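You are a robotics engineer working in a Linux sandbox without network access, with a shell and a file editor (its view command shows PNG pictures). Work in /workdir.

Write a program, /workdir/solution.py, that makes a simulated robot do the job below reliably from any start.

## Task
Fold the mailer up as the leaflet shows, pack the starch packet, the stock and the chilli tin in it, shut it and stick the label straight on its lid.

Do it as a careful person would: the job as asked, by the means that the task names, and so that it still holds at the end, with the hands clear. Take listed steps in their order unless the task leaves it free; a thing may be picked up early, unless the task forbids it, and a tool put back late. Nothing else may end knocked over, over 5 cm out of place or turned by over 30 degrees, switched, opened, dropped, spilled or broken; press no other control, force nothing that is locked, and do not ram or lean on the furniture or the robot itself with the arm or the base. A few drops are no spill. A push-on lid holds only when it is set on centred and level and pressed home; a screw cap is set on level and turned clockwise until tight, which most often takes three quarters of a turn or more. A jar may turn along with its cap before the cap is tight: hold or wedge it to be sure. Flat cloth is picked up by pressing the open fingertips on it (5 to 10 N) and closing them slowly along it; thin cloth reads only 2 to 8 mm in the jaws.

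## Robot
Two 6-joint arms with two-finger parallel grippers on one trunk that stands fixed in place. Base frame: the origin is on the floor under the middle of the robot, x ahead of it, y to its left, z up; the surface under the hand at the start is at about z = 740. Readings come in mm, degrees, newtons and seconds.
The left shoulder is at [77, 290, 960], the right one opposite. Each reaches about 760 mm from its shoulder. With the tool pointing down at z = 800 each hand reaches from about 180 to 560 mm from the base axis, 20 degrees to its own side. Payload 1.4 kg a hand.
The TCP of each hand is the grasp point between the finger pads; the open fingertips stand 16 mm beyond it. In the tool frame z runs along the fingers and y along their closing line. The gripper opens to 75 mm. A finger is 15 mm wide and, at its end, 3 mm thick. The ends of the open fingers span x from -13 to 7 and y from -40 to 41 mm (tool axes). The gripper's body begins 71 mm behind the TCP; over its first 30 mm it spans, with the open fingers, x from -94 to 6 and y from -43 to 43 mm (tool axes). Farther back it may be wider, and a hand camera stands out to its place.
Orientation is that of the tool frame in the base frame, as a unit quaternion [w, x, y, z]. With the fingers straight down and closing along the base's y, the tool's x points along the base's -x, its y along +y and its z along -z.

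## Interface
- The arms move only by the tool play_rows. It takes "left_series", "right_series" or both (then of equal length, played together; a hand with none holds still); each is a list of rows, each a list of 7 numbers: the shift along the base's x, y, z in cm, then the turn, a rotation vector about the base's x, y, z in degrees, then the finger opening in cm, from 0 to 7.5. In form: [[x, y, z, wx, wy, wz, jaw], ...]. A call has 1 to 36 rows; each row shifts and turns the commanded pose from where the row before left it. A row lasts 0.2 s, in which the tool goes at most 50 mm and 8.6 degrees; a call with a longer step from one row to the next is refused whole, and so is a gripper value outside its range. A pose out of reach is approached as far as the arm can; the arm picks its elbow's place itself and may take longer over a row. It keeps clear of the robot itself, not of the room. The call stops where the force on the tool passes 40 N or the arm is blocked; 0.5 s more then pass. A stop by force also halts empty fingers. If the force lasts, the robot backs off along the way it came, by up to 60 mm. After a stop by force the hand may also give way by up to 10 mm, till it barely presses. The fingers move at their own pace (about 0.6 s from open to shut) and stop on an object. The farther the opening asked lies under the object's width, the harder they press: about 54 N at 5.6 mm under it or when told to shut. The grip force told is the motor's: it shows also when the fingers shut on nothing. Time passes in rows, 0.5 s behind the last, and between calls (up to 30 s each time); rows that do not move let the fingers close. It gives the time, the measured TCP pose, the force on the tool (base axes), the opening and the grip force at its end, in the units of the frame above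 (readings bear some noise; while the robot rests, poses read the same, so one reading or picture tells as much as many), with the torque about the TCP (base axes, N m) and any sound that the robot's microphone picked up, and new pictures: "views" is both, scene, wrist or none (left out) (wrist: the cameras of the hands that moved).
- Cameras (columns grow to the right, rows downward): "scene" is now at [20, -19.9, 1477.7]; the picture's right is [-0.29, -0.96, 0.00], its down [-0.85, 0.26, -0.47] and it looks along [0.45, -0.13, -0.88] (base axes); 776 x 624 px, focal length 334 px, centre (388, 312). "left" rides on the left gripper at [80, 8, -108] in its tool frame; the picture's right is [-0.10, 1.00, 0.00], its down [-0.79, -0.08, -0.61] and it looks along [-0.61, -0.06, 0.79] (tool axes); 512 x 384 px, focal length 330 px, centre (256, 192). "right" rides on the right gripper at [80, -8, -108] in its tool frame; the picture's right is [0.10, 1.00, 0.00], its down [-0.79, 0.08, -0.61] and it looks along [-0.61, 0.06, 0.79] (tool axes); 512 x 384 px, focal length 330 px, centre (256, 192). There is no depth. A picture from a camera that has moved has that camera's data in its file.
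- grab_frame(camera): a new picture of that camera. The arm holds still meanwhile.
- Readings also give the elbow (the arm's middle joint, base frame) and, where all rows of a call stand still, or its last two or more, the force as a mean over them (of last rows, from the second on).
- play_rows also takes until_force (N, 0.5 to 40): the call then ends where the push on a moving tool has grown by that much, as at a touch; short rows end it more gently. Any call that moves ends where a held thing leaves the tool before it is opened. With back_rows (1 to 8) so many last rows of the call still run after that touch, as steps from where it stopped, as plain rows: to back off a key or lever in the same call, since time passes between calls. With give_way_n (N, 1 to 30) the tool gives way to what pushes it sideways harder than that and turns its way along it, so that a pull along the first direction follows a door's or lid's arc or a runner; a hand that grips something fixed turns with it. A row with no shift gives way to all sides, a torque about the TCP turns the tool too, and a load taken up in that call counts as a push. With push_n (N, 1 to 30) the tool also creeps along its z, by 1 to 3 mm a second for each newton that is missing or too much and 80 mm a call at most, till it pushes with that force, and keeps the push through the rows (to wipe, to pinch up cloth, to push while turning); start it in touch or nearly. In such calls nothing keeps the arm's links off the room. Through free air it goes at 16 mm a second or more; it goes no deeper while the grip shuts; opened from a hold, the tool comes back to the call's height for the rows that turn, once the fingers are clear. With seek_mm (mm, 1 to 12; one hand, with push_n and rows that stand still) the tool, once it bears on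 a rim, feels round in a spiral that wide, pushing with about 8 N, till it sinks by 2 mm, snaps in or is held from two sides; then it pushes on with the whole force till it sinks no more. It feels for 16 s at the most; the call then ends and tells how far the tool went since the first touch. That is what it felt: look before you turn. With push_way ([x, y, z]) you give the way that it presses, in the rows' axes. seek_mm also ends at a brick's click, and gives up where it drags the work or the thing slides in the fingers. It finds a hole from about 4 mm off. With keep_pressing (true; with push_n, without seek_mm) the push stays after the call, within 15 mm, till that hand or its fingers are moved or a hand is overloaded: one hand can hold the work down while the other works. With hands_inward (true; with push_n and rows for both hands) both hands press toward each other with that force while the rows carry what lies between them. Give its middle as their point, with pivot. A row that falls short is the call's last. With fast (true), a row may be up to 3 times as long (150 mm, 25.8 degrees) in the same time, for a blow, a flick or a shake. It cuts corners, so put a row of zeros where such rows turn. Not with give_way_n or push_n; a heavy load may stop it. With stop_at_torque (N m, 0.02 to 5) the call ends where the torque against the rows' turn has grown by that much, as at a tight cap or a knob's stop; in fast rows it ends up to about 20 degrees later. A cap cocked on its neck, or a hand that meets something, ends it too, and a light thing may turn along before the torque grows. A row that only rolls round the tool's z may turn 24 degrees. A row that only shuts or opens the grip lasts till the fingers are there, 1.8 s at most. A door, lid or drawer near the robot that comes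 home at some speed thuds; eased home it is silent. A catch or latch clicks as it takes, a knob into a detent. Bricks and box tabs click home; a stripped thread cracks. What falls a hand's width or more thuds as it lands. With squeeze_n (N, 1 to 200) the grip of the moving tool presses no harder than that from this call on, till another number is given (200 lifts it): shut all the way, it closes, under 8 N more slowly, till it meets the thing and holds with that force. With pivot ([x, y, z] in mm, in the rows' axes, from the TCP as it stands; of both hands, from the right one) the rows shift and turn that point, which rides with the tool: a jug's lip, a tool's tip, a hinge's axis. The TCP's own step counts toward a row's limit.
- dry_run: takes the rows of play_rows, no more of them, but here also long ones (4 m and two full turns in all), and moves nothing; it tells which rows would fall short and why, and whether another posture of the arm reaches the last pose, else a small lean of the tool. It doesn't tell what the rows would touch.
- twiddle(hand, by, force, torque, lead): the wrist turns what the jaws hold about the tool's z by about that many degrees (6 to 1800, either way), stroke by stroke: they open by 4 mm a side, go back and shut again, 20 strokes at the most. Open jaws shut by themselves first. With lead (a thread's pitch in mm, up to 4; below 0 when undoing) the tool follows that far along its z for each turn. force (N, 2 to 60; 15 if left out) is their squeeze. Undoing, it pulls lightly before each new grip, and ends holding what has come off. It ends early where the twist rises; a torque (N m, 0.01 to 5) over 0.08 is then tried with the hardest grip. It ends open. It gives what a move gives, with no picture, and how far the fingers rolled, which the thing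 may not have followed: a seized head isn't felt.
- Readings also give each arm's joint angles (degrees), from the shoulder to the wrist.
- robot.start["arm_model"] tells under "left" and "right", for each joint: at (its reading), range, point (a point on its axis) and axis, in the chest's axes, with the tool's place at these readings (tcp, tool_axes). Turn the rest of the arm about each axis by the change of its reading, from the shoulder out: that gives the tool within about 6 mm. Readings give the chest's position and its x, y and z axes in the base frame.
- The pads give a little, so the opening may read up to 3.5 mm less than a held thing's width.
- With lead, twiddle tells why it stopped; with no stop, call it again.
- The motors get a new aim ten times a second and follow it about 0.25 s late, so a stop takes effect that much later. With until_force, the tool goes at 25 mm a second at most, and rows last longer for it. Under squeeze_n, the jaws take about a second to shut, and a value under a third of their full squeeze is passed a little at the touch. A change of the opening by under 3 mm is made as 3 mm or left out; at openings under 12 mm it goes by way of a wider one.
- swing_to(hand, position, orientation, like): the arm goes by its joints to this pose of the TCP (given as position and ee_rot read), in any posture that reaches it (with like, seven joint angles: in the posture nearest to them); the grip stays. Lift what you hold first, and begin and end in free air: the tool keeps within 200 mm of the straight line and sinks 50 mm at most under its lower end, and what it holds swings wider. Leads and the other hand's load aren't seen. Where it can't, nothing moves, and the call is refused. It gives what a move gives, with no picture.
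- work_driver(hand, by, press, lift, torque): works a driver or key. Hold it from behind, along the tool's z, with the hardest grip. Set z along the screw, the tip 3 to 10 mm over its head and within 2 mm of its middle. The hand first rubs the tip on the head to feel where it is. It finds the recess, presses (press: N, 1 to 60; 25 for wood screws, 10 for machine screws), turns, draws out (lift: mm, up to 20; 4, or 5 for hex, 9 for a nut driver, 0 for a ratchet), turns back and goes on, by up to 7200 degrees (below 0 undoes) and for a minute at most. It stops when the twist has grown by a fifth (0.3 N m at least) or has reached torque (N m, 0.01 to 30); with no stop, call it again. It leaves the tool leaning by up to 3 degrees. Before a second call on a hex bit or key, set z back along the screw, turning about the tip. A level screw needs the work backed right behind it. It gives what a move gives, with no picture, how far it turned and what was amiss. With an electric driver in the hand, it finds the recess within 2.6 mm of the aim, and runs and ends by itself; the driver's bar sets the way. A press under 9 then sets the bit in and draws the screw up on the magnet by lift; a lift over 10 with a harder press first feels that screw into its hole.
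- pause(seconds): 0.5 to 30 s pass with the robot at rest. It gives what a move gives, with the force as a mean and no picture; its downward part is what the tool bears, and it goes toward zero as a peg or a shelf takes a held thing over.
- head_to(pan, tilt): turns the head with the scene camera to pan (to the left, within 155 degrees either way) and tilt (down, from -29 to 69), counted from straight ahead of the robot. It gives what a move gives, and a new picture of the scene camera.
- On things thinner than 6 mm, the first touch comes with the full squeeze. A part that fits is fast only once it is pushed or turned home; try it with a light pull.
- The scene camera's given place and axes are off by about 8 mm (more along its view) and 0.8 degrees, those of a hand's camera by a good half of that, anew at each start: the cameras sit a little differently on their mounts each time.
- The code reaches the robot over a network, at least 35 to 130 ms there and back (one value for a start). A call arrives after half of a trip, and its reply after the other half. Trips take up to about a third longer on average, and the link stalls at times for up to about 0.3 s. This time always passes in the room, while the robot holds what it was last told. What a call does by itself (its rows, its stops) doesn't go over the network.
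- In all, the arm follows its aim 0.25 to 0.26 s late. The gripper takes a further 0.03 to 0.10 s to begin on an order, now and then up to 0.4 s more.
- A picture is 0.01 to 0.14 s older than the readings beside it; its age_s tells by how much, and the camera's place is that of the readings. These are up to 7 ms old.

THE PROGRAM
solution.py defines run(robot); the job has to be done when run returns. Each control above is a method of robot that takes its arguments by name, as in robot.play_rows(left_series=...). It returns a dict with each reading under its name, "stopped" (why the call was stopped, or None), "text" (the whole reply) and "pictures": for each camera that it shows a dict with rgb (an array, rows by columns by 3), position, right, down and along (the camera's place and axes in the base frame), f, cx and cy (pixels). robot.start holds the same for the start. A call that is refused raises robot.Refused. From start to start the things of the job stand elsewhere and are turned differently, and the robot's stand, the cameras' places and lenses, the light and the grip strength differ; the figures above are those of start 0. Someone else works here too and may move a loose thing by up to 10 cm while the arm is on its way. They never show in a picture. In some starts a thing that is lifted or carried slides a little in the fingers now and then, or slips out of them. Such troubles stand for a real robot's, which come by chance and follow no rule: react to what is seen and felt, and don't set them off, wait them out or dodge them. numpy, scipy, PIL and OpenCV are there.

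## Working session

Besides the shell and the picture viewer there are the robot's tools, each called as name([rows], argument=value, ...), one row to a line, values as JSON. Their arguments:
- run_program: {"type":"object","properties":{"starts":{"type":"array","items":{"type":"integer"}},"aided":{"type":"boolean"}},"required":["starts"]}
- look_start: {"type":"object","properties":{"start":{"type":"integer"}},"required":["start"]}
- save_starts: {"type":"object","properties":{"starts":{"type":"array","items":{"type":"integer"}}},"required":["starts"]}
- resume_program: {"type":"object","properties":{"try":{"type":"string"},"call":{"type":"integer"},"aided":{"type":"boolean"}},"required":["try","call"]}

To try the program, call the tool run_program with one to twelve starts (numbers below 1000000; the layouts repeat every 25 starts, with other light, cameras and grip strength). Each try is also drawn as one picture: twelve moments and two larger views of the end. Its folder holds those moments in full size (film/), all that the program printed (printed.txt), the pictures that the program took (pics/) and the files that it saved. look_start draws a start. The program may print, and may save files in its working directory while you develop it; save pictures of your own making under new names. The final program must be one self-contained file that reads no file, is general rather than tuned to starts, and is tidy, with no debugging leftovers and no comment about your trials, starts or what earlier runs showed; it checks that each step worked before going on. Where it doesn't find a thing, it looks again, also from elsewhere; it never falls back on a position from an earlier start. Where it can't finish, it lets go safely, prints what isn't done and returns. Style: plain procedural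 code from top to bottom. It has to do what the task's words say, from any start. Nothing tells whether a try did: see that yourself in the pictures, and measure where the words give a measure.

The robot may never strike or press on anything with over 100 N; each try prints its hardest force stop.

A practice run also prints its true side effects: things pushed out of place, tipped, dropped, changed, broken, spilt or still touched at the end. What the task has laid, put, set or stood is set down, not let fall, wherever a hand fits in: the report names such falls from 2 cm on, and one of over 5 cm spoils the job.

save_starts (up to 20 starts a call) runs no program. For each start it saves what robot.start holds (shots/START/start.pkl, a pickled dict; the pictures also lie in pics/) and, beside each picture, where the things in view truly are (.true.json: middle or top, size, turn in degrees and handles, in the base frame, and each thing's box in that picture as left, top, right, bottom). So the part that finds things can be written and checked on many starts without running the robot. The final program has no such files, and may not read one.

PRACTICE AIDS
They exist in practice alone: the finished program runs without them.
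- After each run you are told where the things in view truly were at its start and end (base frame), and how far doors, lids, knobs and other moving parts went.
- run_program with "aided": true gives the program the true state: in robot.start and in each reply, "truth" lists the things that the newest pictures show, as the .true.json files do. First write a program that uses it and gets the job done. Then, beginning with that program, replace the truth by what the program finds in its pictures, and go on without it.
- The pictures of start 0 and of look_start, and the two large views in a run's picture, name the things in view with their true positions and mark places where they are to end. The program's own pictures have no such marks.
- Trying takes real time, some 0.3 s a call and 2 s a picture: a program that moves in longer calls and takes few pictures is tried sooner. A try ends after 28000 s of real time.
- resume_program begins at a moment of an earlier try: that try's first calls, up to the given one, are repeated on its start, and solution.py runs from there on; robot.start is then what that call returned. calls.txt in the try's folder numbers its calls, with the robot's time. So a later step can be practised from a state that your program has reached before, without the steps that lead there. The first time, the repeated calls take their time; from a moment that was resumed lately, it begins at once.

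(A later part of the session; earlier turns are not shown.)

run_program(starts=[312,313,314,315,316,317,318,319,320,321,322,323])

```text
start 312: the program ran to its end; ended at 941 s after 333 calls; force stops 0; side effects: none; picture: runs/110_start312/film.png
truly, at the start (base frame, mm): mailer middle [379.0, 75.0, 741.0], turned -123.0 degrees; starch packet middle [370.0, 480.0, 754.0], turned -69.0 degrees; mailer inside top [382.0, 73.0, 743.0], turned -123.0 degrees; stock middle [455.0, 507.0, 754.0], turned -69.0 degrees; chilli tin middle [284.0, 452.0, 754.0], turned -72.0 degrees; label middle [334.0, -302.0, 815.0], turned -87.0 degrees; label feeder middle [369.0, -301.0, 777.0], turned -87.0 degrees; mailer right lid wing middle [472.0, -139.0, 741.0], turned to 0.0 degrees (shut 90.0, open 0.0); mailer right back ear middle [386.0, -93.0, 741.0], turned to 0.0 degrees (shut 90.0, open 0.0); mailer right inner wall middle [255.0, -117.0, 741.0], turned to 0.0 degrees (shut 90.0, open 0.0); mailer right wall top middle [276.0, -84.0, 741.0], turned to 0.0 degrees (shut 90.0, open 0.0); mailer right outer wall middle [298.0, -51.0, 741.0], turned to 0.0 degrees (shut 90.0, open 0.0); mailer left front ear middle [372.0, 243.0, 741.0], turned to -0.0 degrees (shut 90.0, open 0.0); white goods tray middle [368.0, 479.0, 747.0], turned -72.0 degrees; mailer lid middle [542.0, -30.0, 741.0], turned to -0.0 degrees (shut 90.0, open 0.0); mailer tuck flap middle [620.0, -80.0, 741.0], turned to -0.0 degrees (shut 90.0, open 0.0)
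truly, at the end (base frame, mm): mailer middle [355.0, -27.0, 741.0], turned -59.0 degrees; label middle [353.0, -38.0, 814.0], turned -61.0 degrees; mailer left wall top middle [297.0, 67.0, 815.0], turned to 88.1 degrees (shut 90.0, open 0.0); label feeder middle [369.0, -301.0, 777.0], turned -87.0 degrees; mailer right wall top middle [412.0, -122.0, 815.0], turned to 89.8 degrees (shut 90.0, open 0.0); mailer right front ear middle [382.0, -139.0, 777.0], turned to 89.6 degrees (shut 90.0, open 0.0); mailer left outer wall middle [296.0, 70.0, 778.0], turned to 89.6 degrees (shut 90.0, open 0.0); mailer left lid wing middle [306.0, 55.0, 786.0], turned to 103.1 degrees (shut 90.0, open 0.0); mailer right outer wall middle [413.0, -124.0, 778.0], turned to 89.6 degrees (shut 90.0, open 0.0); mailer right lid wing middle [406.0, -111.0, 785.0], turned to 98.3 degrees (shut 90.0, open 0.0); mailer right inner wall middle [410.0, -118.0, 779.0], turned to 89.6 degrees (shut 90.0, open 0.0); mailer lid middle [355.0, -27.0, 812.0], turned to 91.2 degrees (shut 90.0, open 0.0); mailer front wall middle [302.0, -59.0, 778.0], turned to 89.3 degrees (shut 90.0, open 0.0); mailer tuck flap middle [304.0, -58.0, 777.0], turned to 88.5 degrees (shut 90.0, open 0.0); mailer back wall middle [407.0, 4.0, 778.0], turned to 91.0 degrees (shut 90.0, open 0.0); white goods tray middle [368.0, 479.0, 747.0], turned -72.0 degrees
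truly, parts that move: mailer right lid wing turns from 90 (shut) to 0 (open) degrees: 0 at the start, -0.6 to 172 on the way, 98.3 at the end; mailer right back ear turns from 90 (shut) to 0 (open) degrees: 0 at the start, 0 to 172 on the way, 89.5 at the end; mailer right inner wall turns from 90 (shut) to 0 (open) degrees: 0 at the start, -1.9 to 106.2 on the way, 89.6 at the end; mailer right wall top turns from 90 (shut) to 0 (open) degrees: 0 at the start, -2.3 to 99.2 on the way, 89.8 at the end; mailer right outer wall turns from 90 (shut) to 0 (open) degrees: 0 at the start, 0 to 90.3 on the way, 89.6 at the end; mailer left front ear turns from 90 (shut) to 0 (open) degrees: -0 at the start, -77.1 to 163.2 on the way, 89.6 at the end; mailer lid turns from 90 (shut) to 0 (open) degrees: -0 at the start, -10.4 to 91.2 on the way, 91.2 at the end; mailer tuck flap turns from 90 (shut) to 0 (open) degrees: -0 at the start, -1.5 to 109.8 on the way, 88.5 at the end
fold the right back ear: a back ear does not fold
The mailer is folded, packed, shut and labelled.

start 313: the program ran to its end; ended at 928 s after 323 calls; force stops 0; side effects: none; picture: runs/110_start313/film.png
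truly, at the start (base frame, mm): mailer middle [450.0, 161.0, 741.0], turned -61.0 degrees; starch packet middle [507.0, 504.0, 754.0], turned -91.0 degrees; mailer inside top [454.0, 163.0, 743.0], turned -61.0 degrees; stock middle [596.0, 498.0, 754.0], turned -91.0 degrees; chilli tin middle [416.0, 511.0, 754.0], turned -94.0 degrees; label middle [488.0, -295.0, 815.0], turned -103.0 degrees; label feeder middle [523.0, -303.0, 777.0], turned -103.0 degrees; mailer left inner wall middle [339.0, 362.0, 741.0], turned to 0.0 degrees (shut 90.0, open 0.0); mailer left wall top middle [358.0, 327.0, 741.0], turned to 0.0 degrees (shut 90.0, open 0.0); mailer left outer wall middle [378.0, 292.0, 741.0], turned to 0.0 degrees (shut 90.0, open 0.0); mailer left front ear middle [299.0, 235.0, 741.0], turned to -0.0 degrees (shut 90.0, open 0.0); mailer left back ear middle [468.0, 328.0, 741.0], turned to 0.0 degrees (shut 90.0, open 0.0); mailer right front ear middle [432.0, -6.0, 741.0], turned to -0.0 degrees (shut 90.0, open 0.0); mailer right inner wall middle [561.0, -39.0, 741.0], turned to 0.0 degrees (shut 90.0, open 0.0); white goods tray middle [504.0, 505.0, 747.0], turned -94.0 degrees; mailer right wall top middle [542.0, -5.0, 741.0], turned to 0.0 degrees (shut 90.0, open 0.0)
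truly, at the end (base frame, mm): label middle [380.0, -32.0, 814.0], turned -47.0 degrees; mailer left wall top middle [297.0, 56.0, 815.0], turned to 87.2 degrees (shut 90.0, open 0.0); mailer right wall top middle [445.0, -107.0, 814.0], turned to 90.6 degrees (shut 90.0, open 0.0); mailer left outer wall middle [295.0, 59.0, 778.0], turned to 89.6 degrees (shut 90.0, open 0.0); mailer left inner wall middle [300.0, 53.0, 779.0], turned to 92.3 degrees (shut 90.0, open 0.0); mailer left lid wing middle [308.0, 46.0, 786.0], turned to 103.1 degrees (shut 90.0, open 0.0); mailer right front ear middle [420.0, -130.0, 777.0], turned to 89.6 degrees (shut 90.0, open 0.0); label feeder middle [523.0, -303.0, 777.0], turned -103.0 degrees; mailer right outer wall middle [447.0, -110.0, 778.0], turned to 89.6 degrees (shut 90.0, open 0.0); mailer right lid wing middle [438.0, -98.0, 785.0], turned to 97.0 degrees (shut 90.0, open 0.0); mailer right inner wall middle [443.0, -104.0, 778.0], turned to 88.8 degrees (shut 90.0, open 0.0); mailer front wall middle [325.0, -67.0, 778.0], turned to 89.3 degrees (shut 90.0, open 0.0); mailer tuck flap middle [328.0, -65.0, 777.0], turned to 88.5 degrees (shut 90.0, open 0.0); mailer lid middle [371.0, -25.0, 812.0], turned to 91.2 degrees (shut 90.0, open 0.0); mailer back wall middle [416.0, 15.0, 778.0], turned to 91.0 degrees (shut 90.0, open 0.0)
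truly, parts that move: mailer left inner wall turns from 90 (shut) to 0 (open) degrees: 0 at the start, -3.5 to 112.6 on the way, 92.3 at the end; mailer left wall top turns from 90 (shut) to 0 (open) degrees: 0 at the start, -4.2 to 92 on the way, 87.2 at the end; mailer left outer wall turns from 90 (shut) to 0 (open) degrees: 0 at the start, -11.1 to 90.5 on the way, 89.6 at the end; mailer left front ear turns from 90 (shut) to 0 (open) degrees: -0 at the start, -78.8 to 164.2 on the way, 89.6 at the end; mailer left back ear turns from 90 (shut) to 0 (open) degrees: 0 at the start, 0 to 172 on the way, 89.5 at the end; mailer right front ear turns from 90 (shut) to 0 (open) degrees: -0 at the start, -78.8 to 165.3 on the way, 89.6 at the end; mailer right inner wall turns from 90 (shut) to 0 (open) degrees: 0 at the start, -1.3 to 105.6 on the way, 88.8 at the end; mailer right wall top turns from 90 (shut) to 0 (open) degrees: 0 at the start, -1.6 to 99.7 on the way, 90.6 at the end
The mailer is folded, packed, shut and labelled.

start 314: the program ran to its end; ended at 927 s after 327 calls; force stops 0; side effects: none; picture: runs/110_start314/film.png
truly, at the start (base frame, mm): mailer middle [416.0, 91.0, 741.0], turned -74.0 degrees; starch packet middle [448.0, 485.0, 754.0], turned -95.0 degrees; mailer inside top [420.0, 93.0, 743.0], turned -74.0 degrees; stock middle [537.0, 473.0, 754.0], turned -95.0 degrees; chilli tin middle [358.0, 498.0, 754.0], turned -98.0 degrees; label middle [460.0, -298.0, 815.0], turned -54.0 degrees; label feeder middle [489.0, -278.0, 777.0], turned -54.0 degrees; mailer right inner wall middle [481.0, -128.0, 741.0], turned to 0.0 degrees (shut 90.0, open 0.0); mailer right wall top middle [470.0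, -91.0, 741.0], turned to 0.0 degrees (shut 90.0, open 0.0); mailer right front ear middle [363.0, -68.0, 741.0], turned to -0.0 degrees (shut 90.0, open 0.0); mailer right outer wall middle [459.0, -52.0, 741.0], turned to 0.0 degrees (shut 90.0, open 0.0); mailer right back ear middle [548.0, -13.0, 741.0], turned to 0.0 degrees (shut 90.0, open 0.0); white goods tray middle [445.0, 486.0, 747.0], turned -98.0 degrees; mailer left inner wall middle [351.0, 311.0, 741.0], turned to 0.0 degrees (shut 90.0, open 0.0); mailer front wall middle [323.0, 64.0, 741.0], turned to 0.0 degrees (shut 90.0, open 0.0); mailer left wall top middle [363.0, 274.0, 741.0], turned to 0.0 degrees (shut 90.0, open 0.0)
truly, at the end (base frame, mm): mailer middle [360.0, -29.0, 741.0], turned -60.0 degrees; label middle [362.0, -39.0, 814.0], turned -59.0 degrees; mailer left wall top middle [304.0, 66.0, 815.0], turned to 89.1 degrees (shut 90.0, open 0.0); mailer right wall top middle [415.0, -124.0, 815.0], turned to 90.0 degrees (shut 90.0, open 0.0); mailer left outer wall middle [303.0, 69.0, 778.0], turned to 89.6 degrees (shut 90.0, open 0.0); mailer right front ear middle [386.0, -141.0, 777.0], turned to 89.6 degrees (shut 90.0, open 0.0); label feeder middle [489.0, -278.0, 777.0], turned -54.0 degrees; mailer left lid wing middle [313.0, 55.0, 786.0], turned to 103.1 degrees (shut 90.0, open 0.0); mailer right outer wall middle [417.0, -127.0, 778.0], turned to 89.6 degrees (shut 90.0, open 0.0); mailer right lid wing middle [410.0, -113.0, 785.0], turned to 98.5 degrees (shut 90.0, open 0.0); mailer right inner wall middle [414.0, -121.0, 779.0], turned to 89.5 degrees (shut 90.0, open 0.0); mailer lid middle [360.0, -29.0, 812.0], turned to 91.2 degrees (shut 90.0, open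 0.0); mailer front wall middle [306.0, -60.0, 778.0], turned to 89.3 degrees (shut 90.0, open 0.0); mailer tuck flap middle [309.0, -59.0, 777.0], turned to 88.5 degrees (shut 90.0, open 0.0); mailer back wall middle [412.0, 2.0, 778.0], turned to 91.0 degrees (shut 90.0, open 0.0); white goods tray middle [445.0, 486.0, 747.0], turned -98.0 degrees
truly, parts that move: mailer right inner wall turns from 90 (shut) to 0 (open) degrees: 0 at the start, -1.8 to 105.4 on the way, 89.5 at the end; mailer right wall top turns from 90 (shut) to 0 (open) degrees: 0 at the start, -2.3 to 99.7 on the way, 90 at the end; mailer right front ear turns from 90 (shut) to 0 (open) degrees: -0 at the start, -78.8 to 163.9 on the way, 89.6 at the end; mailer right outer wall turns from 90 (shut) to 0 (open) degrees: 0 at the start, -0.1 to 90.3 on the way, 89.6 at the end; mailer right back ear turns from 90 (shut) to 0 (open) degrees: 0 at the start, 0 to 172 on the way, 89.5 at the end; mailer left inner wall turns from 90 (shut) to 0 (open) degrees: 0 at the start, -2.9 to 112 on the way, 90.2 at the end; mailer front wall turns from 90 (shut) to 0 (open) degrees: 0 at the start, 0 to 161.9 on the way, 89.3 at the end; mailer left wall top turns from 90 (shut) to 0 (open) degrees: 0 at the start, -3.6 to 91.1 on the way, 89.1 at the end
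pack the starch packet: the starch packet has been moved
The mailer is folded, packed, shut and labelled.

start 315: the program ran to its end; ended at 954 s after 338 calls; force stops 0; side effects: none; picture: runs/110_start315/film.png
truly, at the start (base frame, mm): mailer middle [419.0, 127.0, 741.0], turned -137.0 degrees; starch packet middle [442.0, 412.0, 754.0], turned -68.0 degrees; mailer inside top [422.0, 124.0, 743.0], turned -137.0 degrees; stock middle [527.0, 440.0, 754.0], turned -68.0 degrees; chilli tin middle [356.0, 382.0, 754.0], turned -71.0 degrees; mailer right wall top middle [279.0, -2.0, 741.0], turned to 0.0 degrees (shut 90.0, open 0.0); mailer right inner wall middle [250.0, -28.0, 741.0], turned to 0.0 degrees (shut 90.0, open 0.0); mailer right outer wall middle [309.0, 25.0, 741.0], turned to -0.0 degrees (shut 90.0, open 0.0); mailer right back ear middle [383.0, -37.0, 741.0], turned to 0.0 degrees (shut 90.0, open 0.0); mailer front wall middle [353.0, 199.0, 741.0], turned to 0.0 degrees (shut 90.0, open 0.0); mailer right front ear middle [252.0, 105.0, 741.0], turned to -0.0 degrees (shut 90.0, open 0.0); mailer left front ear middle [455.0, 291.0, 741.0], turned to -0.0 degrees (shut 90.0, open 0.0); mailer right lid wing middle [455.0, -104.0, 741.0], turned to 0.0 degrees (shut 90.0, open 0.0); white goods tray middle [440.0, 411.0, 747.0], turned -71.0 degrees; mailer back wall middle [485.0, 55.0, 741.0], turned to -0.0 degrees (shut 90.0, open 0.0); mailer left outer wall middle [529.0, 228.0, 741.0], turned to 0.0 degrees (shut 90.0, open 0.0)
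truly, at the end (base frame, mm): mailer middle [367.0, -23.0, 741.0], turned -52.0 degrees; label middle [373.0, -32.0, 814.0], turned -51.0 degrees; mailer left wall top middle [299.0, 64.0, 815.0], turned to 87.1 degrees (shut 90.0, open 0.0); mailer right wall top middle [435.0, -110.0, 814.0], turned to 90.7 degrees (shut 90.0, open 0.0); mailer left outer wall middle [297.0, 66.0, 778.0], turned to 89.6 degrees (shut 90.0, open 0.0); mailer right front ear middle [408.0, -131.0, 777.0], turned to 89.6 degrees (shut 90.0, open 0.0); mailer left inner wall middle [302.0, 61.0, 779.0], turned to 92.3 degrees (shut 90.0, open 0.0); mailer left lid wing middle [309.0, 53.0, 786.0], turned to 103.1 degrees (shut 90.0, open 0.0); mailer right outer wall middle [437.0, -113.0, 778.0], turned to 89.6 degrees (shut 90.0, open 0.0); mailer right lid wing middle [428.0, -100.0, 785.0], turned to 98.3 degrees (shut 90.0, open 0.0); mailer right inner wall middle [433.0, -107.0, 778.0], turned to 88.8 degrees (shut 90.0, open 0.0); label feeder middle [470.0, -374.0, 777.0], turned -95.0 degrees; mailer lid middle [367.0, -23.0, 812.0], turned to 91.3 degrees (shut 90.0, open 0.0); mailer front wall middle [318.0, -61.0, 778.0], turned to 89.4 degrees (shut 90.0, open 0.0); mailer tuck flap middle [321.0, -60.0, 777.0], turned to 88.4 degrees (shut 90.0, open 0.0); mailer back wall middle [415.0, 14.0, 778.0], turned to 90.9 degrees (shut 90.0, open 0.0)
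truly, parts that move: mailer right wall top turns from 90 (shut) to 0 (open) degrees: 0 at the start, -2 to 99.8 on the way, 90.7 at the end; mailer right inner wall turns from 90 (shut) to 0 (open) degrees: 0 at the start, -1.6 to 101.8 on the way, 88.8 at the end; mailer right outer wall turns from 90 (shut) to 0 (open) degrees: -0 at the start, -0 to 90.3 on the way, 89.6 at the end; mailer right back ear turns from 90 (shut) to 0 (open) degrees: 0 at the start, -0.1 to 172 on the way, 89.5 at the end; mailer front wall turns from 90 (shut) to 0 (open) degrees: 0 at the start, 0 to 161.3 on the way, 89.4 at the end; mailer right front ear turns from 90 (shut) to 0 (open) degrees: -0 at the start, -77.2 to 164.8 on the way, 89.6 at the end; mailer left front ear turns from 90 (shut) to 0 (open) degrees: -0 at the start, -77.2 to 162.9 on the way, 89.6 at the end; mailer right lid wing turns from 90 (shut) to 0 (open) degrees: 0 at the start, -0.2 to 172 on the way, 98.3 at the end
The mailer is folded, packed, shut and labelled.

start 316: the program ran to its end; ended at 924 s after 327 calls; force stops 0; side effects: none; picture: runs/110_start316/film.png
truly, at the start (base frame, mm): mailer middle [349.0, -95.0, 741.0], turned -67.0 degrees; starch packet middle [443.0, 329.0, 754.0], turned -92.0 degrees; mailer inside top [353.0, -93.0, 743.0], turned -67.0 degrees; stock middle [532.0, 322.0, 754.0], turned -92.0 degrees; chilli tin middle [353.0, 337.0, 754.0], turned -95.0 degrees; label middle [351.0, -449.0, 815.0], turned -116.0 degrees; mailer front wall middle [259.0, -133.0, 741.0], turned to 0.0 degrees (shut 90.0, open 0.0); mailer left front ear middle [207.0, -5.0, 741.0], turned to -0.0 degrees (shut 90.0, open 0.0); mailer left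 outer wall middle [291.0, 43.0, 741.0], turned to 0.0 degrees (shut 90.0, open 0.0); mailer left wall top middle [276.0, 80.0, 741.0], turned to 0.0 degrees (shut 90.0, open 0.0); mailer back wall middle [440.0, -57.0, 741.0], turned to -0.0 degrees (shut 90.0, open 0.0); mailer left back ear middle [385.0, 70.0, 741.0], turned to 0.0 degrees (shut 90.0, open 0.0); mailer left inner wall middle [260.0, 116.0, 741.0], turned to 0.0 degrees (shut 90.0, open 0.0); mailer right front ear middle [314.0, -259.0, 741.0], turned to -0.0 degrees (shut 90.0, open 0.0); mailer right outer wall middle [408.0, -233.0, 741.0], turned to 0.0 degrees (shut 90.0, open 0.0); white goods tray middle [440.0, 330.0, 747.0], turned -95.0 degrees
truly, at the end (base frame, mm): mailer middle [366.0, -30.0, 741.0], turned -56.0 degrees; label middle [368.0, -35.0, 814.0], turned -57.0 degrees; mailer left wall top middle [304.0, 61.0, 815.0], turned to 88.4 degrees (shut 90.0, open 0.0); mailer right wall top middle [428.0, -121.0, 814.0], turned to 90.4 degrees (shut 90.0, open 0.0); mailer right front ear middle [400.0, -140.0, 777.0], turned to 89.6 degrees (shut 90.0, open 0.0); mailer left outer wall middle [302.0, 64.0, 778.0], turned to 89.6 degrees (shut 90.0, open 0.0); mailer left lid wing middle [313.0, 50.0, 786.0], turned to 103.1 degrees (shut 90.0, open 0.0); mailer right outer wall middle [430.0, -123.0, 778.0], turned to 89.6 degrees (shut 90.0, open 0.0); mailer right lid wing middle [423.0, -110.0, 785.0], turned to 98.3 degrees (shut 90.0, open 0.0); mailer right inner wall middle [426.0, -118.0, 778.0], turned to 89.1 degrees (shut 90.0, open 0.0); mailer lid middle [366.0, -30.0, 812.0], turned to 91.2 degrees (shut 90.0, open 0.0); mailer front wall middle [315.0, -65.0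, 778.0], turned to 89.3 degrees (shut 90.0, open 0.0); mailer tuck flap middle [318.0, -63.0, 777.0], turned to 88.5 degrees (shut 90.0, open 0.0); label feeder middle [383.0, -464.0, 777.0], turned -116.0 degrees; mailer back wall middle [416.0, 5.0, 778.0], turned to 91.0 degrees (shut 90.0, open 0.0); white goods tray middle [439.0, 330.0, 747.0], turned -95.0 degrees
truly, parts that move: mailer front wall turns from 90 (shut) to 0 (open) degrees: 0 at the start, 0 to 161.6 on the way, 89.3 at the end; mailer left front ear turns from 90 (shut) to 0 (open) degrees: -0 at the start, -78.4 to 163.3 on the way, 89.6 at the end; mailer left outer wall turns from 90 (shut) to 0 (open) degrees: 0 at the start, -12.6 to 90.5 on the way, 89.6 at the end; mailer left wall top turns from 90 (shut) to 0 (open) degrees: 0 at the start, -4.7 to 92.9 on the way, 88.4 at the end; mailer back wall turns from 90 (shut) to 0 (open) degrees: -0 at the start, -0 to 92.2 on the way, 91 at the end; mailer left back ear turns from 90 (shut) to 0 (open) degrees: 0 at the start, 0 to 172 on the way, 89.5 at the end; mailer left inner wall turns from 90 (shut) to 0 (open) degrees: 0 at the start, -4 to 110.6 on the way, 91 at the end; mailer right front ear turns from 90 (shut) to 0 (open) degrees: -0 at the start, -78.4 to 165.6 on the way, 89.6 at the end
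pack the starch packet: the starch packet is not in the fingers
The mailer is folded, packed, shut and labelled.

start 317: the program ran to its end; ended at 943 s after 340 calls; force stops 0; side effects: none; picture: runs/110_start317/film.png
truly, at the start (base frame, mm): mailer middle [344.0, 32.0, 741.0], turned -62.0 degrees; starch packet middle [403.0, 409.0, 754.0], turned -92.0 degrees; mailer inside top [347.0, 33.0, 743.0], turned -62.0 degrees; stock middle [491.0, 401.0, 754.0], turned -92.0 degrees; chilli tin middle [312.0, 417.0, 754.0], turned -95.0 degrees; label middle [376.0, -357.0, 815.0], turned -73.0 degrees; label feeder middle [410.0, -346.0, 777.0], turned -73.0 degrees; mailer right inner wall middle [453.0, -170.0, 741.0], turned to 0.0 degrees (shut 90.0, open 0.0); mailer right wall top middle [434.0, -135.0, 741.0], turned to 0.0 degrees (shut 90.0, open 0.0); mailer right front ear middle [324.0, -135.0, 741.0], turned to -0.0 degrees (shut 90.0, open 0.0); mailer right outer wall middle [415.0, -100.0, 741.0], turned to 0.0 degrees (shut 90.0, open 0.0); white goods tray middle [400.0, 409.0, 747.0], turned -95.0 degrees; mailer left inner wall middle [235.0, 233.0, 741.0], turned to 0.0 degrees (shut 90.0, open 0.0); mailer left wall top middle [254.0, 199.0, 741.0], turned to 0.0 degrees (shut 90.0, open 0.0); mailer left back ear middle [364.0, 199.0, 741.0], turned to 0.0 degrees (shut 90.0, open 0.0); mailer right back ear middle [494.0, -44.0, 741.0], turned to 0.0 degrees (shut 90.0, open 0.0)
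truly, at the end (base frame, mm): mailer middle [366.0, -31.0, 741.0], turned -54.0 degrees; label middle [373.0, -40.0, 814.0], turned -53.0 degrees; mailer left wall top middle [301.0, 58.0, 815.0], turned to 88.0 degrees (shut 90.0, open 0.0); mailer right wall top middle [432.0, -119.0, 815.0], turned to 89.9 degrees (shut 90.0, open 0.0); label feeder middle [410.0, -346.0, 777.0], turned -73.0 degrees; mailer right front ear middle [404.0, -140.0, 777.0], turned to 89.5 degrees (shut 90.0, open 0.0); mailer left outer wall middle [299.0, 61.0, 778.0], turned to 89.6 degrees (shut 90.0, open 0.0); mailer left lid wing middle [310.0, 47.0, 786.0], turned to 103.1 degrees (shut 90.0, open 0.0); mailer right outer wall middle [434.0, -122.0, 778.0], turned to 89.6 degrees (shut 90.0, open 0.0); mailer right lid wing middle [425.0, -109.0, 785.0], turned to 98.4 degrees (shut 90.0, open 0.0); mailer right inner wall middle [429.0, -116.0, 779.0], turned to 89.6 degrees (shut 90.0, open 0.0); mailer lid middle [366.0, -31.0, 812.0], turned to 91.2 degrees (shut 90.0, open 0.0); mailer front wall middle [316.0, -67.0, 778.0], turned to 89.3 degrees (shut 90.0, open 0.0); mailer tuck flap middle [319.0, -66.0, 777.0], turned to 88.5 degrees (shut 90.0, open 0.0); mailer back wall middle [415.0, 5.0, 778.0], turned to 91.0 degrees (shut 90.0, open 0.0); white goods tray middle [400.0, 409.0, 747.0], turned -95.0 degrees
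truly, parts that move: mailer right inner wall turns from 90 (shut) to 0 (open) degrees: 0 at the start, -1.7 to 108.3 on the way, 89.6 at the end; mailer right wall top turns from 90 (shut) to 0 (open) degrees: 0 at the start, -2.1 to 99.5 on the way, 89.9 at the end; mailer right front ear turns from 90 (shut) to 0 (open) degrees: -0 at the start, -78.4 to 164.6 on the way, 89.5 at the end; mailer right outer wall turns from 90 (shut) to 0 (open) degrees: 0 at the start, -0.1 to 90.3 on the way, 89.6 at the end; mailer left inner wall turns from 90 (shut) to 0 (open) degrees: 0 at the start, -3.6 to 111.8 on the way, 91.4 at the end; mailer left wall top turns from 90 (shut) to 0 (open) degrees: 0 at the start, -4.3 to 91.8 on the way, 88 at the end; mailer left back ear turns from 90 (shut) to 0 (open) degrees: 0 at the start, 0 to 172 on the way, 89.5 at the end; mailer right back ear turns from 90 (shut) to 0 (open) degrees: 0 at the start, 0 to 172 on the way, 89.5 at the end
fold the left back ear: a back ear does not fold
The mailer is folded, packed, shut and labelled.

start 318: the program ran to its end; ended at 954 s after 336 calls; force stops 0; side effects: none; picture: runs/110_start318/film.png
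truly, at the start (base frame, mm): mailer middle [418.0, 9.0, 741.0], turned -58.0 degrees; starch packet middle [446.0, 361.0, 754.0], turned -82.0 degrees; mailer inside top [422.0, 11.0, 743.0], turned -58.0 degrees; stock middle [535.0, 369.0, 754.0], turned -82.0 degrees; chilli tin middle [356.0, 354.0, 754.0], turned -85.0 degrees; label middle [349.0, -400.0, 815.0], turned -88.0 degrees; mailer left inner wall middle [297.0, 203.0, 741.0], turned to 0.0 degrees (shut 90.0, open 0.0); mailer front wall middle [336.0, -43.0, 741.0], turned to 0.0 degrees (shut 90.0, open 0.0); mailer left wall top middle [318.0, 170.0, 741.0], turned to 0.0 degrees (shut 90.0, open 0.0); mailer left outer wall middle [339.0, 136.0, 741.0], turned to 0.0 degrees (shut 90.0, open 0.0); mailer left back ear middle [427.0, 177.0, 741.0], turned to 0.0 degrees (shut 90.0, open 0.0); mailer left front ear middle [263.0, 74.0, 741.0], turned to -0.0 degrees (shut 90.0, open 0.0); mailer right front ear middle [410.0, -159.0, 741.0], turned to -0.0 degrees (shut 90.0, open 0.0); white goods tray middle [443.0, 361.0, 747.0], turned -85.0 degrees; mailer left lid wing middle [515.0, 222.0, 741.0], turned to 0.0 degrees (shut 90.0, open 0.0); mailer right outer wall middle [498.0, -118.0, 741.0], turned to 0.0 degrees (shut 90.0, open 0.0)
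truly, at the end (base frame, mm): mailer middle [367.0, -29.0, 741.0], turned -52.0 degrees; label middle [372.0, -37.0, 814.0], turned -51.0 degrees; mailer left wall top middle [298.0, 57.0, 815.0], turned to 87.1 degrees (shut 90.0, open 0.0); mailer right wall top middle [435.0, -116.0, 815.0], turned to 90.0 degrees (shut 90.0, open 0.0); mailer right front ear middle [408.0, -137.0, 777.0], turned to 89.6 degrees (shut 90.0, open 0.0); mailer left outer wall middle [296.0, 60.0, 778.0], turned to 89.6 degrees (shut 90.0, open 0.0); mailer left inner wall middle [301.0, 54.0, 779.0], turned to 92.3 degrees (shut 90.0, open 0.0); mailer left lid wing middle [308.0, 47.0, 786.0], turned to 103.1 degrees (shut 90.0, open 0.0); mailer right outer wall middle [437.0, -118.0, 778.0], turned to 89.6 degrees (shut 90.0, open 0.0); mailer right lid wing middle [429.0, -105.0, 785.0], turned to 98.4 degrees (shut 90.0, open 0.0); mailer right inner wall middle [433.0, -113.0, 779.0], turned to 89.4 degrees (shut 90.0, open 0.0); label feeder middle [384.0, -398.0, 777.0], turned -88.0 degrees; mailer lid middle [367.0, -29.0, 812.0], turned to 91.2 degrees (shut 90.0, open 0.0); mailer front wall middle [318.0, -68.0, 778.0], turned to 89.3 degrees (shut 90.0, open 0.0); mailer tuck flap middle [321.0, -66.0, 777.0], turned to 88.5 degrees (shut 90.0, open 0.0); mailer back wall middle [415.0, 9.0, 778.0], turned to 91.0 degrees (shut 90.0, open 0.0)
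truly, parts that move: mailer left inner wall turns from 90 (shut) to 0 (open) degrees: 0 at the start, -3.4 to 111.7 on the way, 92.3 at the end; mailer front wall turns from 90 (shut) to 0 (open) degrees: 0 at the start, 0 to 161.6 on the way, 89.3 at the end; mailer left wall top turns from 90 (shut) to 0 (open) degrees: 0 at the start, -4.1 to 89.8 on the way, 87.1 at the end; mailer left outer wall turns from 90 (shut) to 0 (open) degrees: 0 at the start, -10.7 to 90.4 on the way, 89.6 at the end; mailer left back ear turns from 90 (shut) to 0 (open) degrees: 0 at the start, 0 to 172 on the way, 89.5 at the end; mailer left front ear turns from 90 (shut) to 0 (open) degrees: -0 at the start, -78.6 to 163.2 on the way, 89.6 at the end; mailer right front ear turns from 90 (shut) to 0 (open) degrees: -0 at the start, -78.6 to 163.7 on the way, 89.6 at the end; mailer left lid wing turns from 90 (shut) to 0 (open) degrees: 0 at the start, -3.1 to 172 on the way, 103.1 at the end
pack the chilli tin: the chilli tin has been moved
The mailer is folded, packed, shut and labelled.

start 319: the program ran to its end; ended at 900 s after 323 calls; force stops 1, the hardest at 40 N; side effects: none; picture: runs/110_start319/film.png
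truly, at the start (base frame, mm): mailer middle [397.0, 27.0, 741.0], turned -59.0 degrees; starch packet middle [446.0, 482.0, 754.0], turned -75.0 degrees; mailer inside top [400.0, 29.0, 743.0], turned -59.0 degrees; stock middle [533.0, 501.0, 754.0], turned -75.0 degrees; chilli tin middle [357.0, 463.0, 754.0], turned -78.0 degrees; label middle [409.0, -362.0, 815.0], turned -101.0 degrees; label feeder middle [444.0, -369.0, 777.0], turned -101.0 degrees; mailer right front ear middle [384.0, -141.0, 741.0], turned to -0.0 degrees (shut 90.0, open 0.0); white goods tray middle [443.0, 481.0, 747.0], turned -78.0 degrees; mailer right inner wall middle [514.0, -170.0, 741.0], turned to 0.0 degrees (shut 90.0, open 0.0); mailer right wall top middle [494.0, -136.0, 741.0], turned to 0.0 degrees (shut 90.0, open 0.0); mailer right outer wall middle [474.0, -102.0, 741.0], turned to 0.0 degrees (shut 90.0, open 0.0); mailer left inner wall middle [279.0, 224.0, 741.0], turned to 0.0 degrees (shut 90.0, open 0.0); mailer front wall middle [313.0, -23.0, 741.0], turned to 0.0 degrees (shut 90.0, open 0.0)
truly, at the end (base frame, mm): mailer middle [366.0, -29.0, 741.0], turned -57.0 degrees; label middle [368.0, -35.0, 814.0], turned -57.0 degrees; mailer left wall top middle [306.0, 64.0, 815.0], turned to 89.0 degrees (shut 90.0, open 0.0); mailer right wall top middle [427.0, -121.0, 814.0], turned to 90.8 degrees (shut 90.0, open 0.0); mailer right front ear middle [398.0, -140.0, 777.0], turned to 89.6 degrees (shut 90.0, open 0.0); mailer left outer wall middle [304.0, 66.0, 778.0], turned to 89.6 degrees (shut 90.0, open 0.0); mailer left lid wing middle [315.0, 52.0, 786.0], turned to 103.0 degrees (shut 90.0, open 0.0); mailer right outer wall middle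 [428.0, -124.0, 778.0], turned to 89.6 degrees (shut 90.0, open 0.0); mailer right lid wing middle [421.0, -110.0, 785.0], turned to 98.1 degrees (shut 90.0, open 0.0); mailer right inner wall middle [424.0, -118.0, 778.0], turned to 88.6 degrees (shut 90.0, open 0.0); label feeder middle [444.0, -369.0, 777.0], turned -101.0 degrees; mailer lid middle [367.0, -29.0, 812.0], turned to 91.3 degrees (shut 90.0, open 0.0); mailer front wall middle [314.0, -63.0, 778.0], turned to 89.4 degrees (shut 90.0, open 0.0); mailer tuck flap middle [317.0, -61.0, 777.0], turned to 88.4 degrees (shut 90.0, open 0.0); mailer back wall middle [417.0, 5.0, 778.0], turned to 91.0 degrees (shut 90.0, open 0.0); white goods tray middle [444.0, 481.0, 747.0], turned -78.0 degrees
truly, parts that move: mailer right front ear turns from 90 (shut) to 0 (open) degrees: -0 at the start, -65.5 to 164.4 on the way, 89.6 at the end; mailer right inner wall turns from 90 (shut) to 0 (open) degrees: 0 at the start, -1.6 to 102.4 on the way, 88.6 at the end; mailer right wall top turns from 90 (shut) to 0 (open) degrees: 0 at the start, -2.1 to 99.7 on the way, 90.8 at the end; mailer right outer wall turns from 90 (shut) to 0 (open) degrees: 0 at the start, -0.1 to 90.3 on the way, 89.6 at the end; mailer left inner wall turns from 90 (shut) to 0 (open) degrees: 0 at the start, -3.3 to 108.7 on the way, 90.3 at the end; mailer front wall turns from 90 (shut) to 0 (open) degrees: 0 at the start, -0.1 to 157.5 on the way, 89.4 at the end; mailer left wall top turns from 90 (shut) to 0 (open) degrees: 0 at the start, -3.9 to 95.6 on the way, 89 at the end; mailer left back ear turns from 90 (shut) to 0 (open) degrees: 0 at the start, 0 to 172 on the way, 89.5 at the end
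The mailer is folded, packed, shut and labelled.

start 320: the program ran to its end; ended at 911 s after 324 calls; force stops 1, the hardest at 40 N; side effects: none; picture: runs/110_start320/film.png
truly, at the start (base frame, mm): mailer middle [296.0, 20.0, 741.0], turned -92.0 degrees; starch packet middle [381.0, 365.0, 754.0], turned -100.0 degrees; mailer inside top [300.0, 20.0, 743.0], turned -92.0 degrees; stock middle [467.0, 344.0, 754.0], turned -100.0 degrees; chilli tin middle [292.0, 386.0, 754.0], turned -103.0 degrees; label middle [332.0, -421.0, 815.0], turned -76.0 degrees; label feeder middle [366.0, -412.0, 777.0], turned -76.0 degrees; mailer right inner wall middle [287.0, -209.0, 741.0], turned to 0.0 degrees (shut 90.0, open 0.0); mailer right wall top middle [288.0, -170.0, 741.0], turned to 0.0 degrees (shut 90.0, open 0.0); mailer right back ear middle [387.0, -122.0, 741.0], turned to 0.0 degrees (shut 90.0, open 0.0); mailer right outer wall middle [290.0, -130.0, 741.0], turned to 0.0 degrees (shut 90.0, open 0.0); mailer right lid wing middle [485.0, -117.0, 741.0], turned to 0.0 degrees (shut 90.0, open 0.0); mailer left inner wall middle [305.0, 249.0, 741.0], turned to 0.0 degrees (shut 90.0, open 0.0); mailer left wall top middle [303.0, 210.0, 741.0], turned to 0.0 degrees (shut 90.0, open 0.0); mailer left outer wall middle [302.0, 170.0, 741.0], turned to 0.0 degrees (shut 90.0, open 0.0); mailer left back ear middle [398.0, 154.0, 741.0], turned to 0.0 degrees (shut 90.0, open 0.0)
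truly, at the end (base frame, mm): mailer middle [360.0, -30.0, 741.0], turned -59.0 degrees; label middle [367.0, -38.0, 814.0], turned -58.0 degrees; mailer left wall top middle [304.0, 65.0, 815.0], turned to 89.0 degrees (shut 90.0, open 0.0); mailer right wall top middle [416.0, -125.0, 815.0], turned to 89.7 degrees (shut 90.0, open 0.0); mailer right front ear middle [387.0, -142.0, 777.0], turned to 89.6 degrees (shut 90.0, open 0.0); mailer left outer wall middle [303.0, 68.0, 778.0], turned to 89.6 degrees (shut 90.0, open 0.0); mailer left lid wing middle [313.0, 54.0, 786.0], turned to 103.0 degrees (shut 90.0, open 0.0); mailer right outer wall middle [418.0, -127.0, 778.0], turned to 89.6 degrees (shut 90.0, open 0.0); mailer right lid wing middle [413.0, -117.0, 785.0], turned to 89.2 degrees (shut 90.0, open 0.0); mailer right inner wall middle [414.0, -121.0, 779.0], turned to 89.7 degrees (shut 90.0, open 0.0); label feeder middle [366.0, -412.0, 777.0], turned -76.0 degrees; mailer lid middle [361.0, -29.0, 812.0], turned to 91.2 degrees (shut 90.0, open 0.0); mailer front wall middle [307.0, -61.0, 778.0], turned to 89.3 degrees (shut 90.0, open 0.0); mailer tuck flap middle [310.0, -60.0, 777.0], turned to 88.5 degrees (shut 90.0, open 0.0); mailer back wall middle [413.0, 1.0, 778.0], turned to 91.0 degrees (shut 90.0, open 0.0); white goods tray middle [378.0, 365.0, 747.0], turned -103.0 degrees
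truly, parts that move: mailer right inner wall turns from 90 (shut) to 0 (open) degrees: 0 at the start, -1.8 to 107.2 on the way, 89.7 at the end; mailer right wall top turns from 90 (shut) to 0 (open) degrees: 0 at the start, -2.3 to 99.7 on the way, 89.7 at the end; mailer right back ear turns from 90 (shut) to 0 (open) degrees: 0 at the start, 0 to 172 on the way, 89.5 at the end; mailer right outer wall turns from 90 (shut) to 0 (open) degrees: 0 at the start, -0.1 to 90.3 on the way, 89.6 at the end; mailer right lid wing turns from 90 (shut) to 0 (open) degrees: 0 at the start, -0.2 to 172 on the way, 89.2 at the end; mailer left inner wall turns from 90 (shut) to 0 (open) degrees: 0 at the start, -2.1 to 110.4 on the way, 90.4 at the end; mailer left wall top turns from 90 (shut) to 0 (open) degrees: 0 at the start, -2.6 to 97.4 on the way, 89 at the end; mailer left outer wall turns from 90 (shut) to 0 (open) degrees: 0 at the start, -7.4 to 90.3 on the way, 89.6 at the end
The mailer is folded, packed, shut and labelled.

start 321: the program ran to its end; ended at 868 s after 302 calls; force stops 0; side effects: none; picture: runs/110_start321/film.png
truly, at the start (base frame, mm): mailer middle [322.0, 75.0, 741.0], turned -80.0 degrees; starch packet middle [390.0, 477.0, 754.0], turned -94.0 degrees; mailer inside top [326.0, 75.0, 743.0], turned -80.0 degrees; stock middle [478.0, 465.0, 754.0], turned -94.0 degrees; chilli tin middle [299.0, 488.0, 754.0], turned -97.0 degrees; label middle [344.0, -311.0, 815.0], turned -73.0 degrees; label feeder middle [378.0, -301.0, 777.0], turned -73.0 degrees; mailer right inner wall middle [361.0, -151.0, 741.0], turned to 0.0 degrees (shut 90.0, open 0.0); mailer right wall top middle [354.0, -113.0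, 741.0], turned to 0.0 degrees (shut 90.0, open 0.0); mailer left inner wall middle [283.0, 300.0, 741.0], turned to 0.0 degrees (shut 90.0, open 0.0); mailer left wall top middle [290.0, 262.0, 741.0], turned to 0.0 degrees (shut 90.0, open 0.0); mailer right outer wall middle [347.0, -73.0, 741.0], turned to 0.0 degrees (shut 90.0, open 0.0); mailer left outer wall middle [296.0, 222.0, 741.0], turned to 0.0 degrees (shut 90.0, open 0.0); mailer left back ear middle [394.0, 227.0, 741.0], turned to 0.0 degrees (shut 90.0, open 0.0); mailer right back ear middle [440.0, -45.0, 741.0], turned to 0.0 degrees (shut 90.0, open 0.0); mailer right front ear middle [250.0, -77.0, 741.0], turned to -0.0 degrees (shut 90.0, open 0.0)
truly, at the end (base frame, mm): label middle [374.0, -36.0, 814.0], turned -51.0 degrees; mailer left wall top middle [301.0, 60.0, 815.0], turned to 87.5 degrees (shut 90.0, open 0.0); label feeder middle [378.0, -301.0, 777.0], turned -74.0 degrees; mailer right wall top middle [436.0, -114.0, 814.0], turned to 90.7 degrees (shut 90.0, open 0.0); mailer left outer wall middle [299.0, 62.0, 778.0], turned to 89.6 degrees (shut 90.0, open 0.0); mailer right front ear middle [409.0, -135.0, 777.0], turned to 89.6 degrees (shut 90.0, open 0.0); mailer left inner wall middle [303.0, 57.0, 779.0], turned to 91.9 degrees (shut 90.0, open 0.0); mailer left lid wing middle [311.0, 49.0, 786.0], turned to 103.1 degrees (shut 90.0, open 0.0); mailer right outer wall middle [439.0, -117.0, 778.0], turned to 89.6 degrees (shut 90.0, open 0.0); mailer right lid wing middle [430.0, -104.0, 785.0], turned to 98.4 degrees (shut 90.0, open 0.0); mailer right inner wall middle [434.0, -111.0, 778.0], turned to 88.7 degrees (shut 90.0, open 0.0); mailer lid middle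 [369.0, -27.0, 812.0], turned to 91.2 degrees (shut 90.0, open 0.0); mailer front wall middle [320.0, -65.0, 778.0], turned to 89.3 degrees (shut 90.0, open 0.0); mailer tuck flap middle [322.0, -63.0, 777.0], turned to 88.5 degrees (shut 90.0, open 0.0); mailer back wall middle [417.0, 10.0, 778.0], turned to 91.0 degrees (shut 90.0, open 0.0); white goods tray middle [385.0, 477.0, 747.0], turned -97.0 degrees
truly, parts that move: mailer right inner wall turns from 90 (shut) to 0 (open) degrees: 0 at the start, -1.7 to 103.2 on the way, 88.7 at the end; mailer right wall top turns from 90 (shut) to 0 (open) degrees: 0 at the start, -2.2 to 99.7 on the way, 90.7 at the end; mailer left inner wall turns from 90 (shut) to 0 (open) degrees: 0 at the start, -3.7 to 112 on the way, 91.9 at the end; mailer left wall top turns from 90 (shut) to 0 (open) degrees: 0 at the start, -4.4 to 91.7 on the way, 87.5 at the end; mailer right outer wall turns from 90 (shut) to 0 (open) degrees: 0 at the start, 0 to 90.3 on the way, 89.6 at the end; mailer left outer wall turns from 90 (shut) to 0 (open) degrees: 0 at the start, -11.5 to 90.4 on the way, 89.6 at the end; mailer left back ear turns from 90 (shut) to 0 (open) degrees: 0 at the start, 0 to 172 on the way, 89.5 at the end; mailer right back ear turns from 90 (shut) to 0 (open) degrees: 0 at the start, 0 to 172 on the way, 89.5 at the end
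The mailer is folded, packed, shut and labelled.

start 322: the program ran to its end; ended at 933 s after 331 calls; force stops 0; side effects: none; picture: runs/110_start322/film.png
truly, at the start (base frame, mm): mailer middle [441.0, -88.0, 742.0], turned -122.0 degrees; starch packet middle [425.0, 324.0, 754.0], turned -82.0 degrees; mailer inside top [445.0, -91.0, 743.0], turned -122.0 degrees; stock middle [514.0, 332.0, 754.0], turned -82.0 degrees; chilli tin middle [334.0, 316.0, 754.0], turned -85.0 degrees; label middle [342.0, -419.0, 815.0], turned -86.0 degrees; label feeder middle [377.0, -416.0, 777.0], turned -86.0 degrees; mailer right inner wall middle [320.0, -283.0, 742.0], turned to 0.0 degrees (shut 90.0, open 0.0); mailer right wall top middle [341.0, -250.0, 742.0], turned to -0.0 degrees (shut 90.0, open 0.0); mailer right outer wall middle [362.0, -216.0, 742.0], turned to -0.0 degrees (shut 90.0, open 0.0); white goods tray middle [422.0, 324.0, 747.0], turned -85.0 degrees; mailer right back ear middle [451.0, -256.0, 742.0], turned to -0.0 degrees (shut 90.0, open 0.0); mailer right front ear middle [286.0, -154.0, 742.0], turned to -0.0 degrees (shut 90.0, open 0.0); mailer right lid wing middle [538.0, -301.0, 742.0], turned to 0.0 degrees (shut 90.0, open 0.0)
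truly, at the end (base frame, mm): mailer middle [364.0, -30.0, 741.0], turned -59.0 degrees; label middle [367.0, -41.0, 814.0], turned -60.0 degrees; mailer left wall top middle [308.0, 65.0, 815.0], turned to 87.7 degrees (shut 90.0, open 0.0); mailer right wall top middle [420.0, -125.0, 815.0], turned to 89.7 degrees (shut 90.0, open 0.0); mailer right front ear middle [391.0, -142.0, 777.0], turned to 89.6 degrees (shut 90.0, open 0.0); mailer left outer wall middle [307.0, 68.0, 778.0], turned to 89.6 degrees (shut 90.0, open 0.0); mailer left lid wing middle [317.0, 53.0, 786.0], turned to 103.1 degrees (shut 90.0, open 0.0); mailer right outer wall middle [422.0, -128.0, 778.0], turned to 89.6 degrees (shut 90.0, open 0.0); mailer right lid wing middle [417.0, -118.0, 785.0], turned to 89.2 degrees (shut 90.0, open 0.0); mailer right inner wall middle [418.0, -122.0, 779.0], turned to 89.7 degrees (shut 90.0, open 0.0); label feeder middle [377.0, -416.0, 777.0], turned -86.0 degrees; mailer lid middle [364.0, -30.0, 812.0], turned to 91.2 degrees (shut 90.0, open 0.0); mailer front wall middle [311.0, -61.0, 778.0], turned to 89.3 degrees (shut 90.0, open 0.0); mailer tuck flap middle [313.0, -60.0, 777.0], turned to 88.5 degrees (shut 90.0, open 0.0); mailer back wall middle [417.0, 1.0, 778.0], turned to 91.0 degrees (shut 90.0, open 0.0); white goods tray middle [422.0, 324.0, 747.0], turned -85.0 degrees
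truly, parts that move: mailer right inner wall turns from 90 (shut) to 0 (open) degrees: 0 at the start, -1.5 to 105.9 on the way, 89.7 at the end; mailer right wall top turns from 90 (shut) to 0 (open) degrees: -0 at the start, -2 to 99.8 on the way, 89.7 at the end; mailer right outer wall turns from 90 (shut) to 0 (open) degrees: -0 at the start, -0.1 to 90.3 on the way, 89.6 at the end; mailer right back ear turns from 90 (shut) to 0 (open) degrees: -0 at the start, -0 to 172 on the way, 89.5 at the end; mailer right front ear turns from 90 (shut) to 0 (open) degrees: -0 at the start, -78.1 to 164.5 on the way, 89.6 at the end; mailer right lid wing turns from 90 (shut) to 0 (open) degrees: 0 at the start, -0.6 to 172 on the way, 89.2 at the end; mailer back wall turns from 90 (shut) to 0 (open) degrees: -0 at the start, -0.4 to 92.2 on the way, 91 at the end; mailer left front ear turns from 90 (shut) to 0 (open) degrees: -0 at the start, -78.1 to 163.8 on the way, 89.6 at the end
The mailer is folded, packed, shut and labelled.

start 323: the program ran to its end; ended at 932 s after 333 calls; force stops 0; side effects: none; picture: runs/110_start323/film.png
truly, at the start (base frame, mm): mailer middle [347.0, 99.0, 741.0], turned -96.0 degrees; starch packet middle [423.0, 454.0, 754.0], turned -90.0 degrees; mailer inside top [351.0, 98.0, 743.0], turned -96.0 degrees; stock middle [512.0, 449.0, 754.0], turned -90.0 degrees; chilli tin middle [332.0, 460.0, 754.0], turned -93.0 degrees; label middle [359.0, -351.0, 815.0], turned -77.0 degrees; label feeder middle [394.0, -343.0, 777.0], turned -77.0 degrees; mailer right inner wall middle [325.0, -129.0, 741.0], turned to 0.0 degrees (shut 90.0, open 0.0); mailer right wall top middle [329.0,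 -90.0, 741.0], turned to 0.0 degrees (shut 90.0, open 0.0); mailer right back ear middle [430.0, -48.0, 741.0], turned to 0.0 degrees (shut 90.0, open 0.0); mailer right outer wall middle [332.0, -51.0, 741.0], turned to 0.0 degrees (shut 90.0, open 0.0); mailer right lid wing middle [528.0, -49.0, 741.0], turned to 0.0 degrees (shut 90.0, open 0.0); mailer right front ear middle [237.0, -29.0, 741.0], turned to -0.0 degrees (shut 90.0, open 0.0); white goods tray middle [420.0, 454.0, 747.0], turned -93.0 degrees; mailer left inner wall middle [369.0, 327.0, 741.0], turned to 0.0 degrees (shut 90.0, open 0.0); mailer left front ear middle [264.0, 245.0, 741.0], turned to -0.0 degrees (shut 90.0, open 0.0)
truly, at the end (base frame, mm): mailer middle [365.0, -31.0, 741.0], turned -57.0 degrees; label middle [376.0, -37.0, 814.0], turned -56.0 degrees; mailer left wall top middle [305.0, 62.0, 815.0], turned to 89.6 degrees (shut 90.0, open 0.0); mailer right wall top middle [425.0, -123.0, 815.0], turned to 90.1 degrees (shut 90.0, open 0.0); label feeder middle [394.0, -343.0, 777.0], turned -77.0 degrees; mailer left outer wall middle [303.0, 65.0, 778.0], turned to 89.6 degrees (shut 90.0, open 0.0); mailer right front ear middle [396.0, -142.0, 777.0], turned to 89.6 degrees (shut 90.0, open 0.0); mailer left lid wing middle [314.0, 50.0, 786.0], turned to 103.1 degrees (shut 90.0, open 0.0); mailer right outer wall middle [426.0, -126.0, 778.0], turned to 89.6 degrees (shut 90.0, open 0.0); mailer right lid wing middle [420.0, -114.0, 785.0], turned to 94.9 degrees (shut 90.0, open 0.0); mailer right inner wall middle [422.0, -120.0, 779.0], turned to 89.4 degrees (shut 90.0, open 0.0); mailer lid middle [365.0, -30.0, 812.0], turned to 91.2 degrees (shut 90.0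, open 0.0); mailer front wall middle [313.0, -64.0, 778.0], turned to 89.3 degrees (shut 90.0, open 0.0); mailer tuck flap middle [315.0, -63.0, 777.0], turned to 88.5 degrees (shut 90.0, open 0.0); mailer back wall middle [416.0, 2.0, 778.0], turned to 91.0 degrees (shut 90.0, open 0.0); white goods tray middle [420.0, 454.0, 747.0], turned -93.0 degrees
truly, parts that move: mailer right inner wall turns from 90 (shut) to 0 (open) degrees: 0 at the start, -1.3 to 109.3 on the way, 89.4 at the end; mailer right wall top turns from 90 (shut) to 0 (open) degrees: 0 at the start, -1.7 to 99.7 on the way, 90.1 at the end; mailer right back ear turns from 90 (shut) to 0 (open) degrees: 0 at the start, 0 to 172 on the way, 89.5 at the end; mailer right outer wall turns from 90 (shut) to 0 (open) degrees: 0 at the start, 0 to 90.3 on the way, 89.6 at the end; mailer right lid wing turns from 90 (shut) to 0 (open) degrees: 0 at the start, 0 to 172 on the way, 94.9 at the end; mailer right front ear turns from 90 (shut) to 0 (open) degrees: -0 at the start, -78.7 to 163.7 on the way, 89.6 at the end; mailer left inner wall turns from 90 (shut) to 0 (open) degrees: 0 at the start, -2.5 to 110.6 on the way, 89.7 at the end; mailer left front ear turns from 90 (shut) to 0 (open) degrees: -0 at the start, -78.7 to 162.5 on the way, 89.6 at the end
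fold the left back ear: a back ear does not fold
pack the starch packet: the starch packet has been moved
The mailer is folded, packed, shut and labelled.
```

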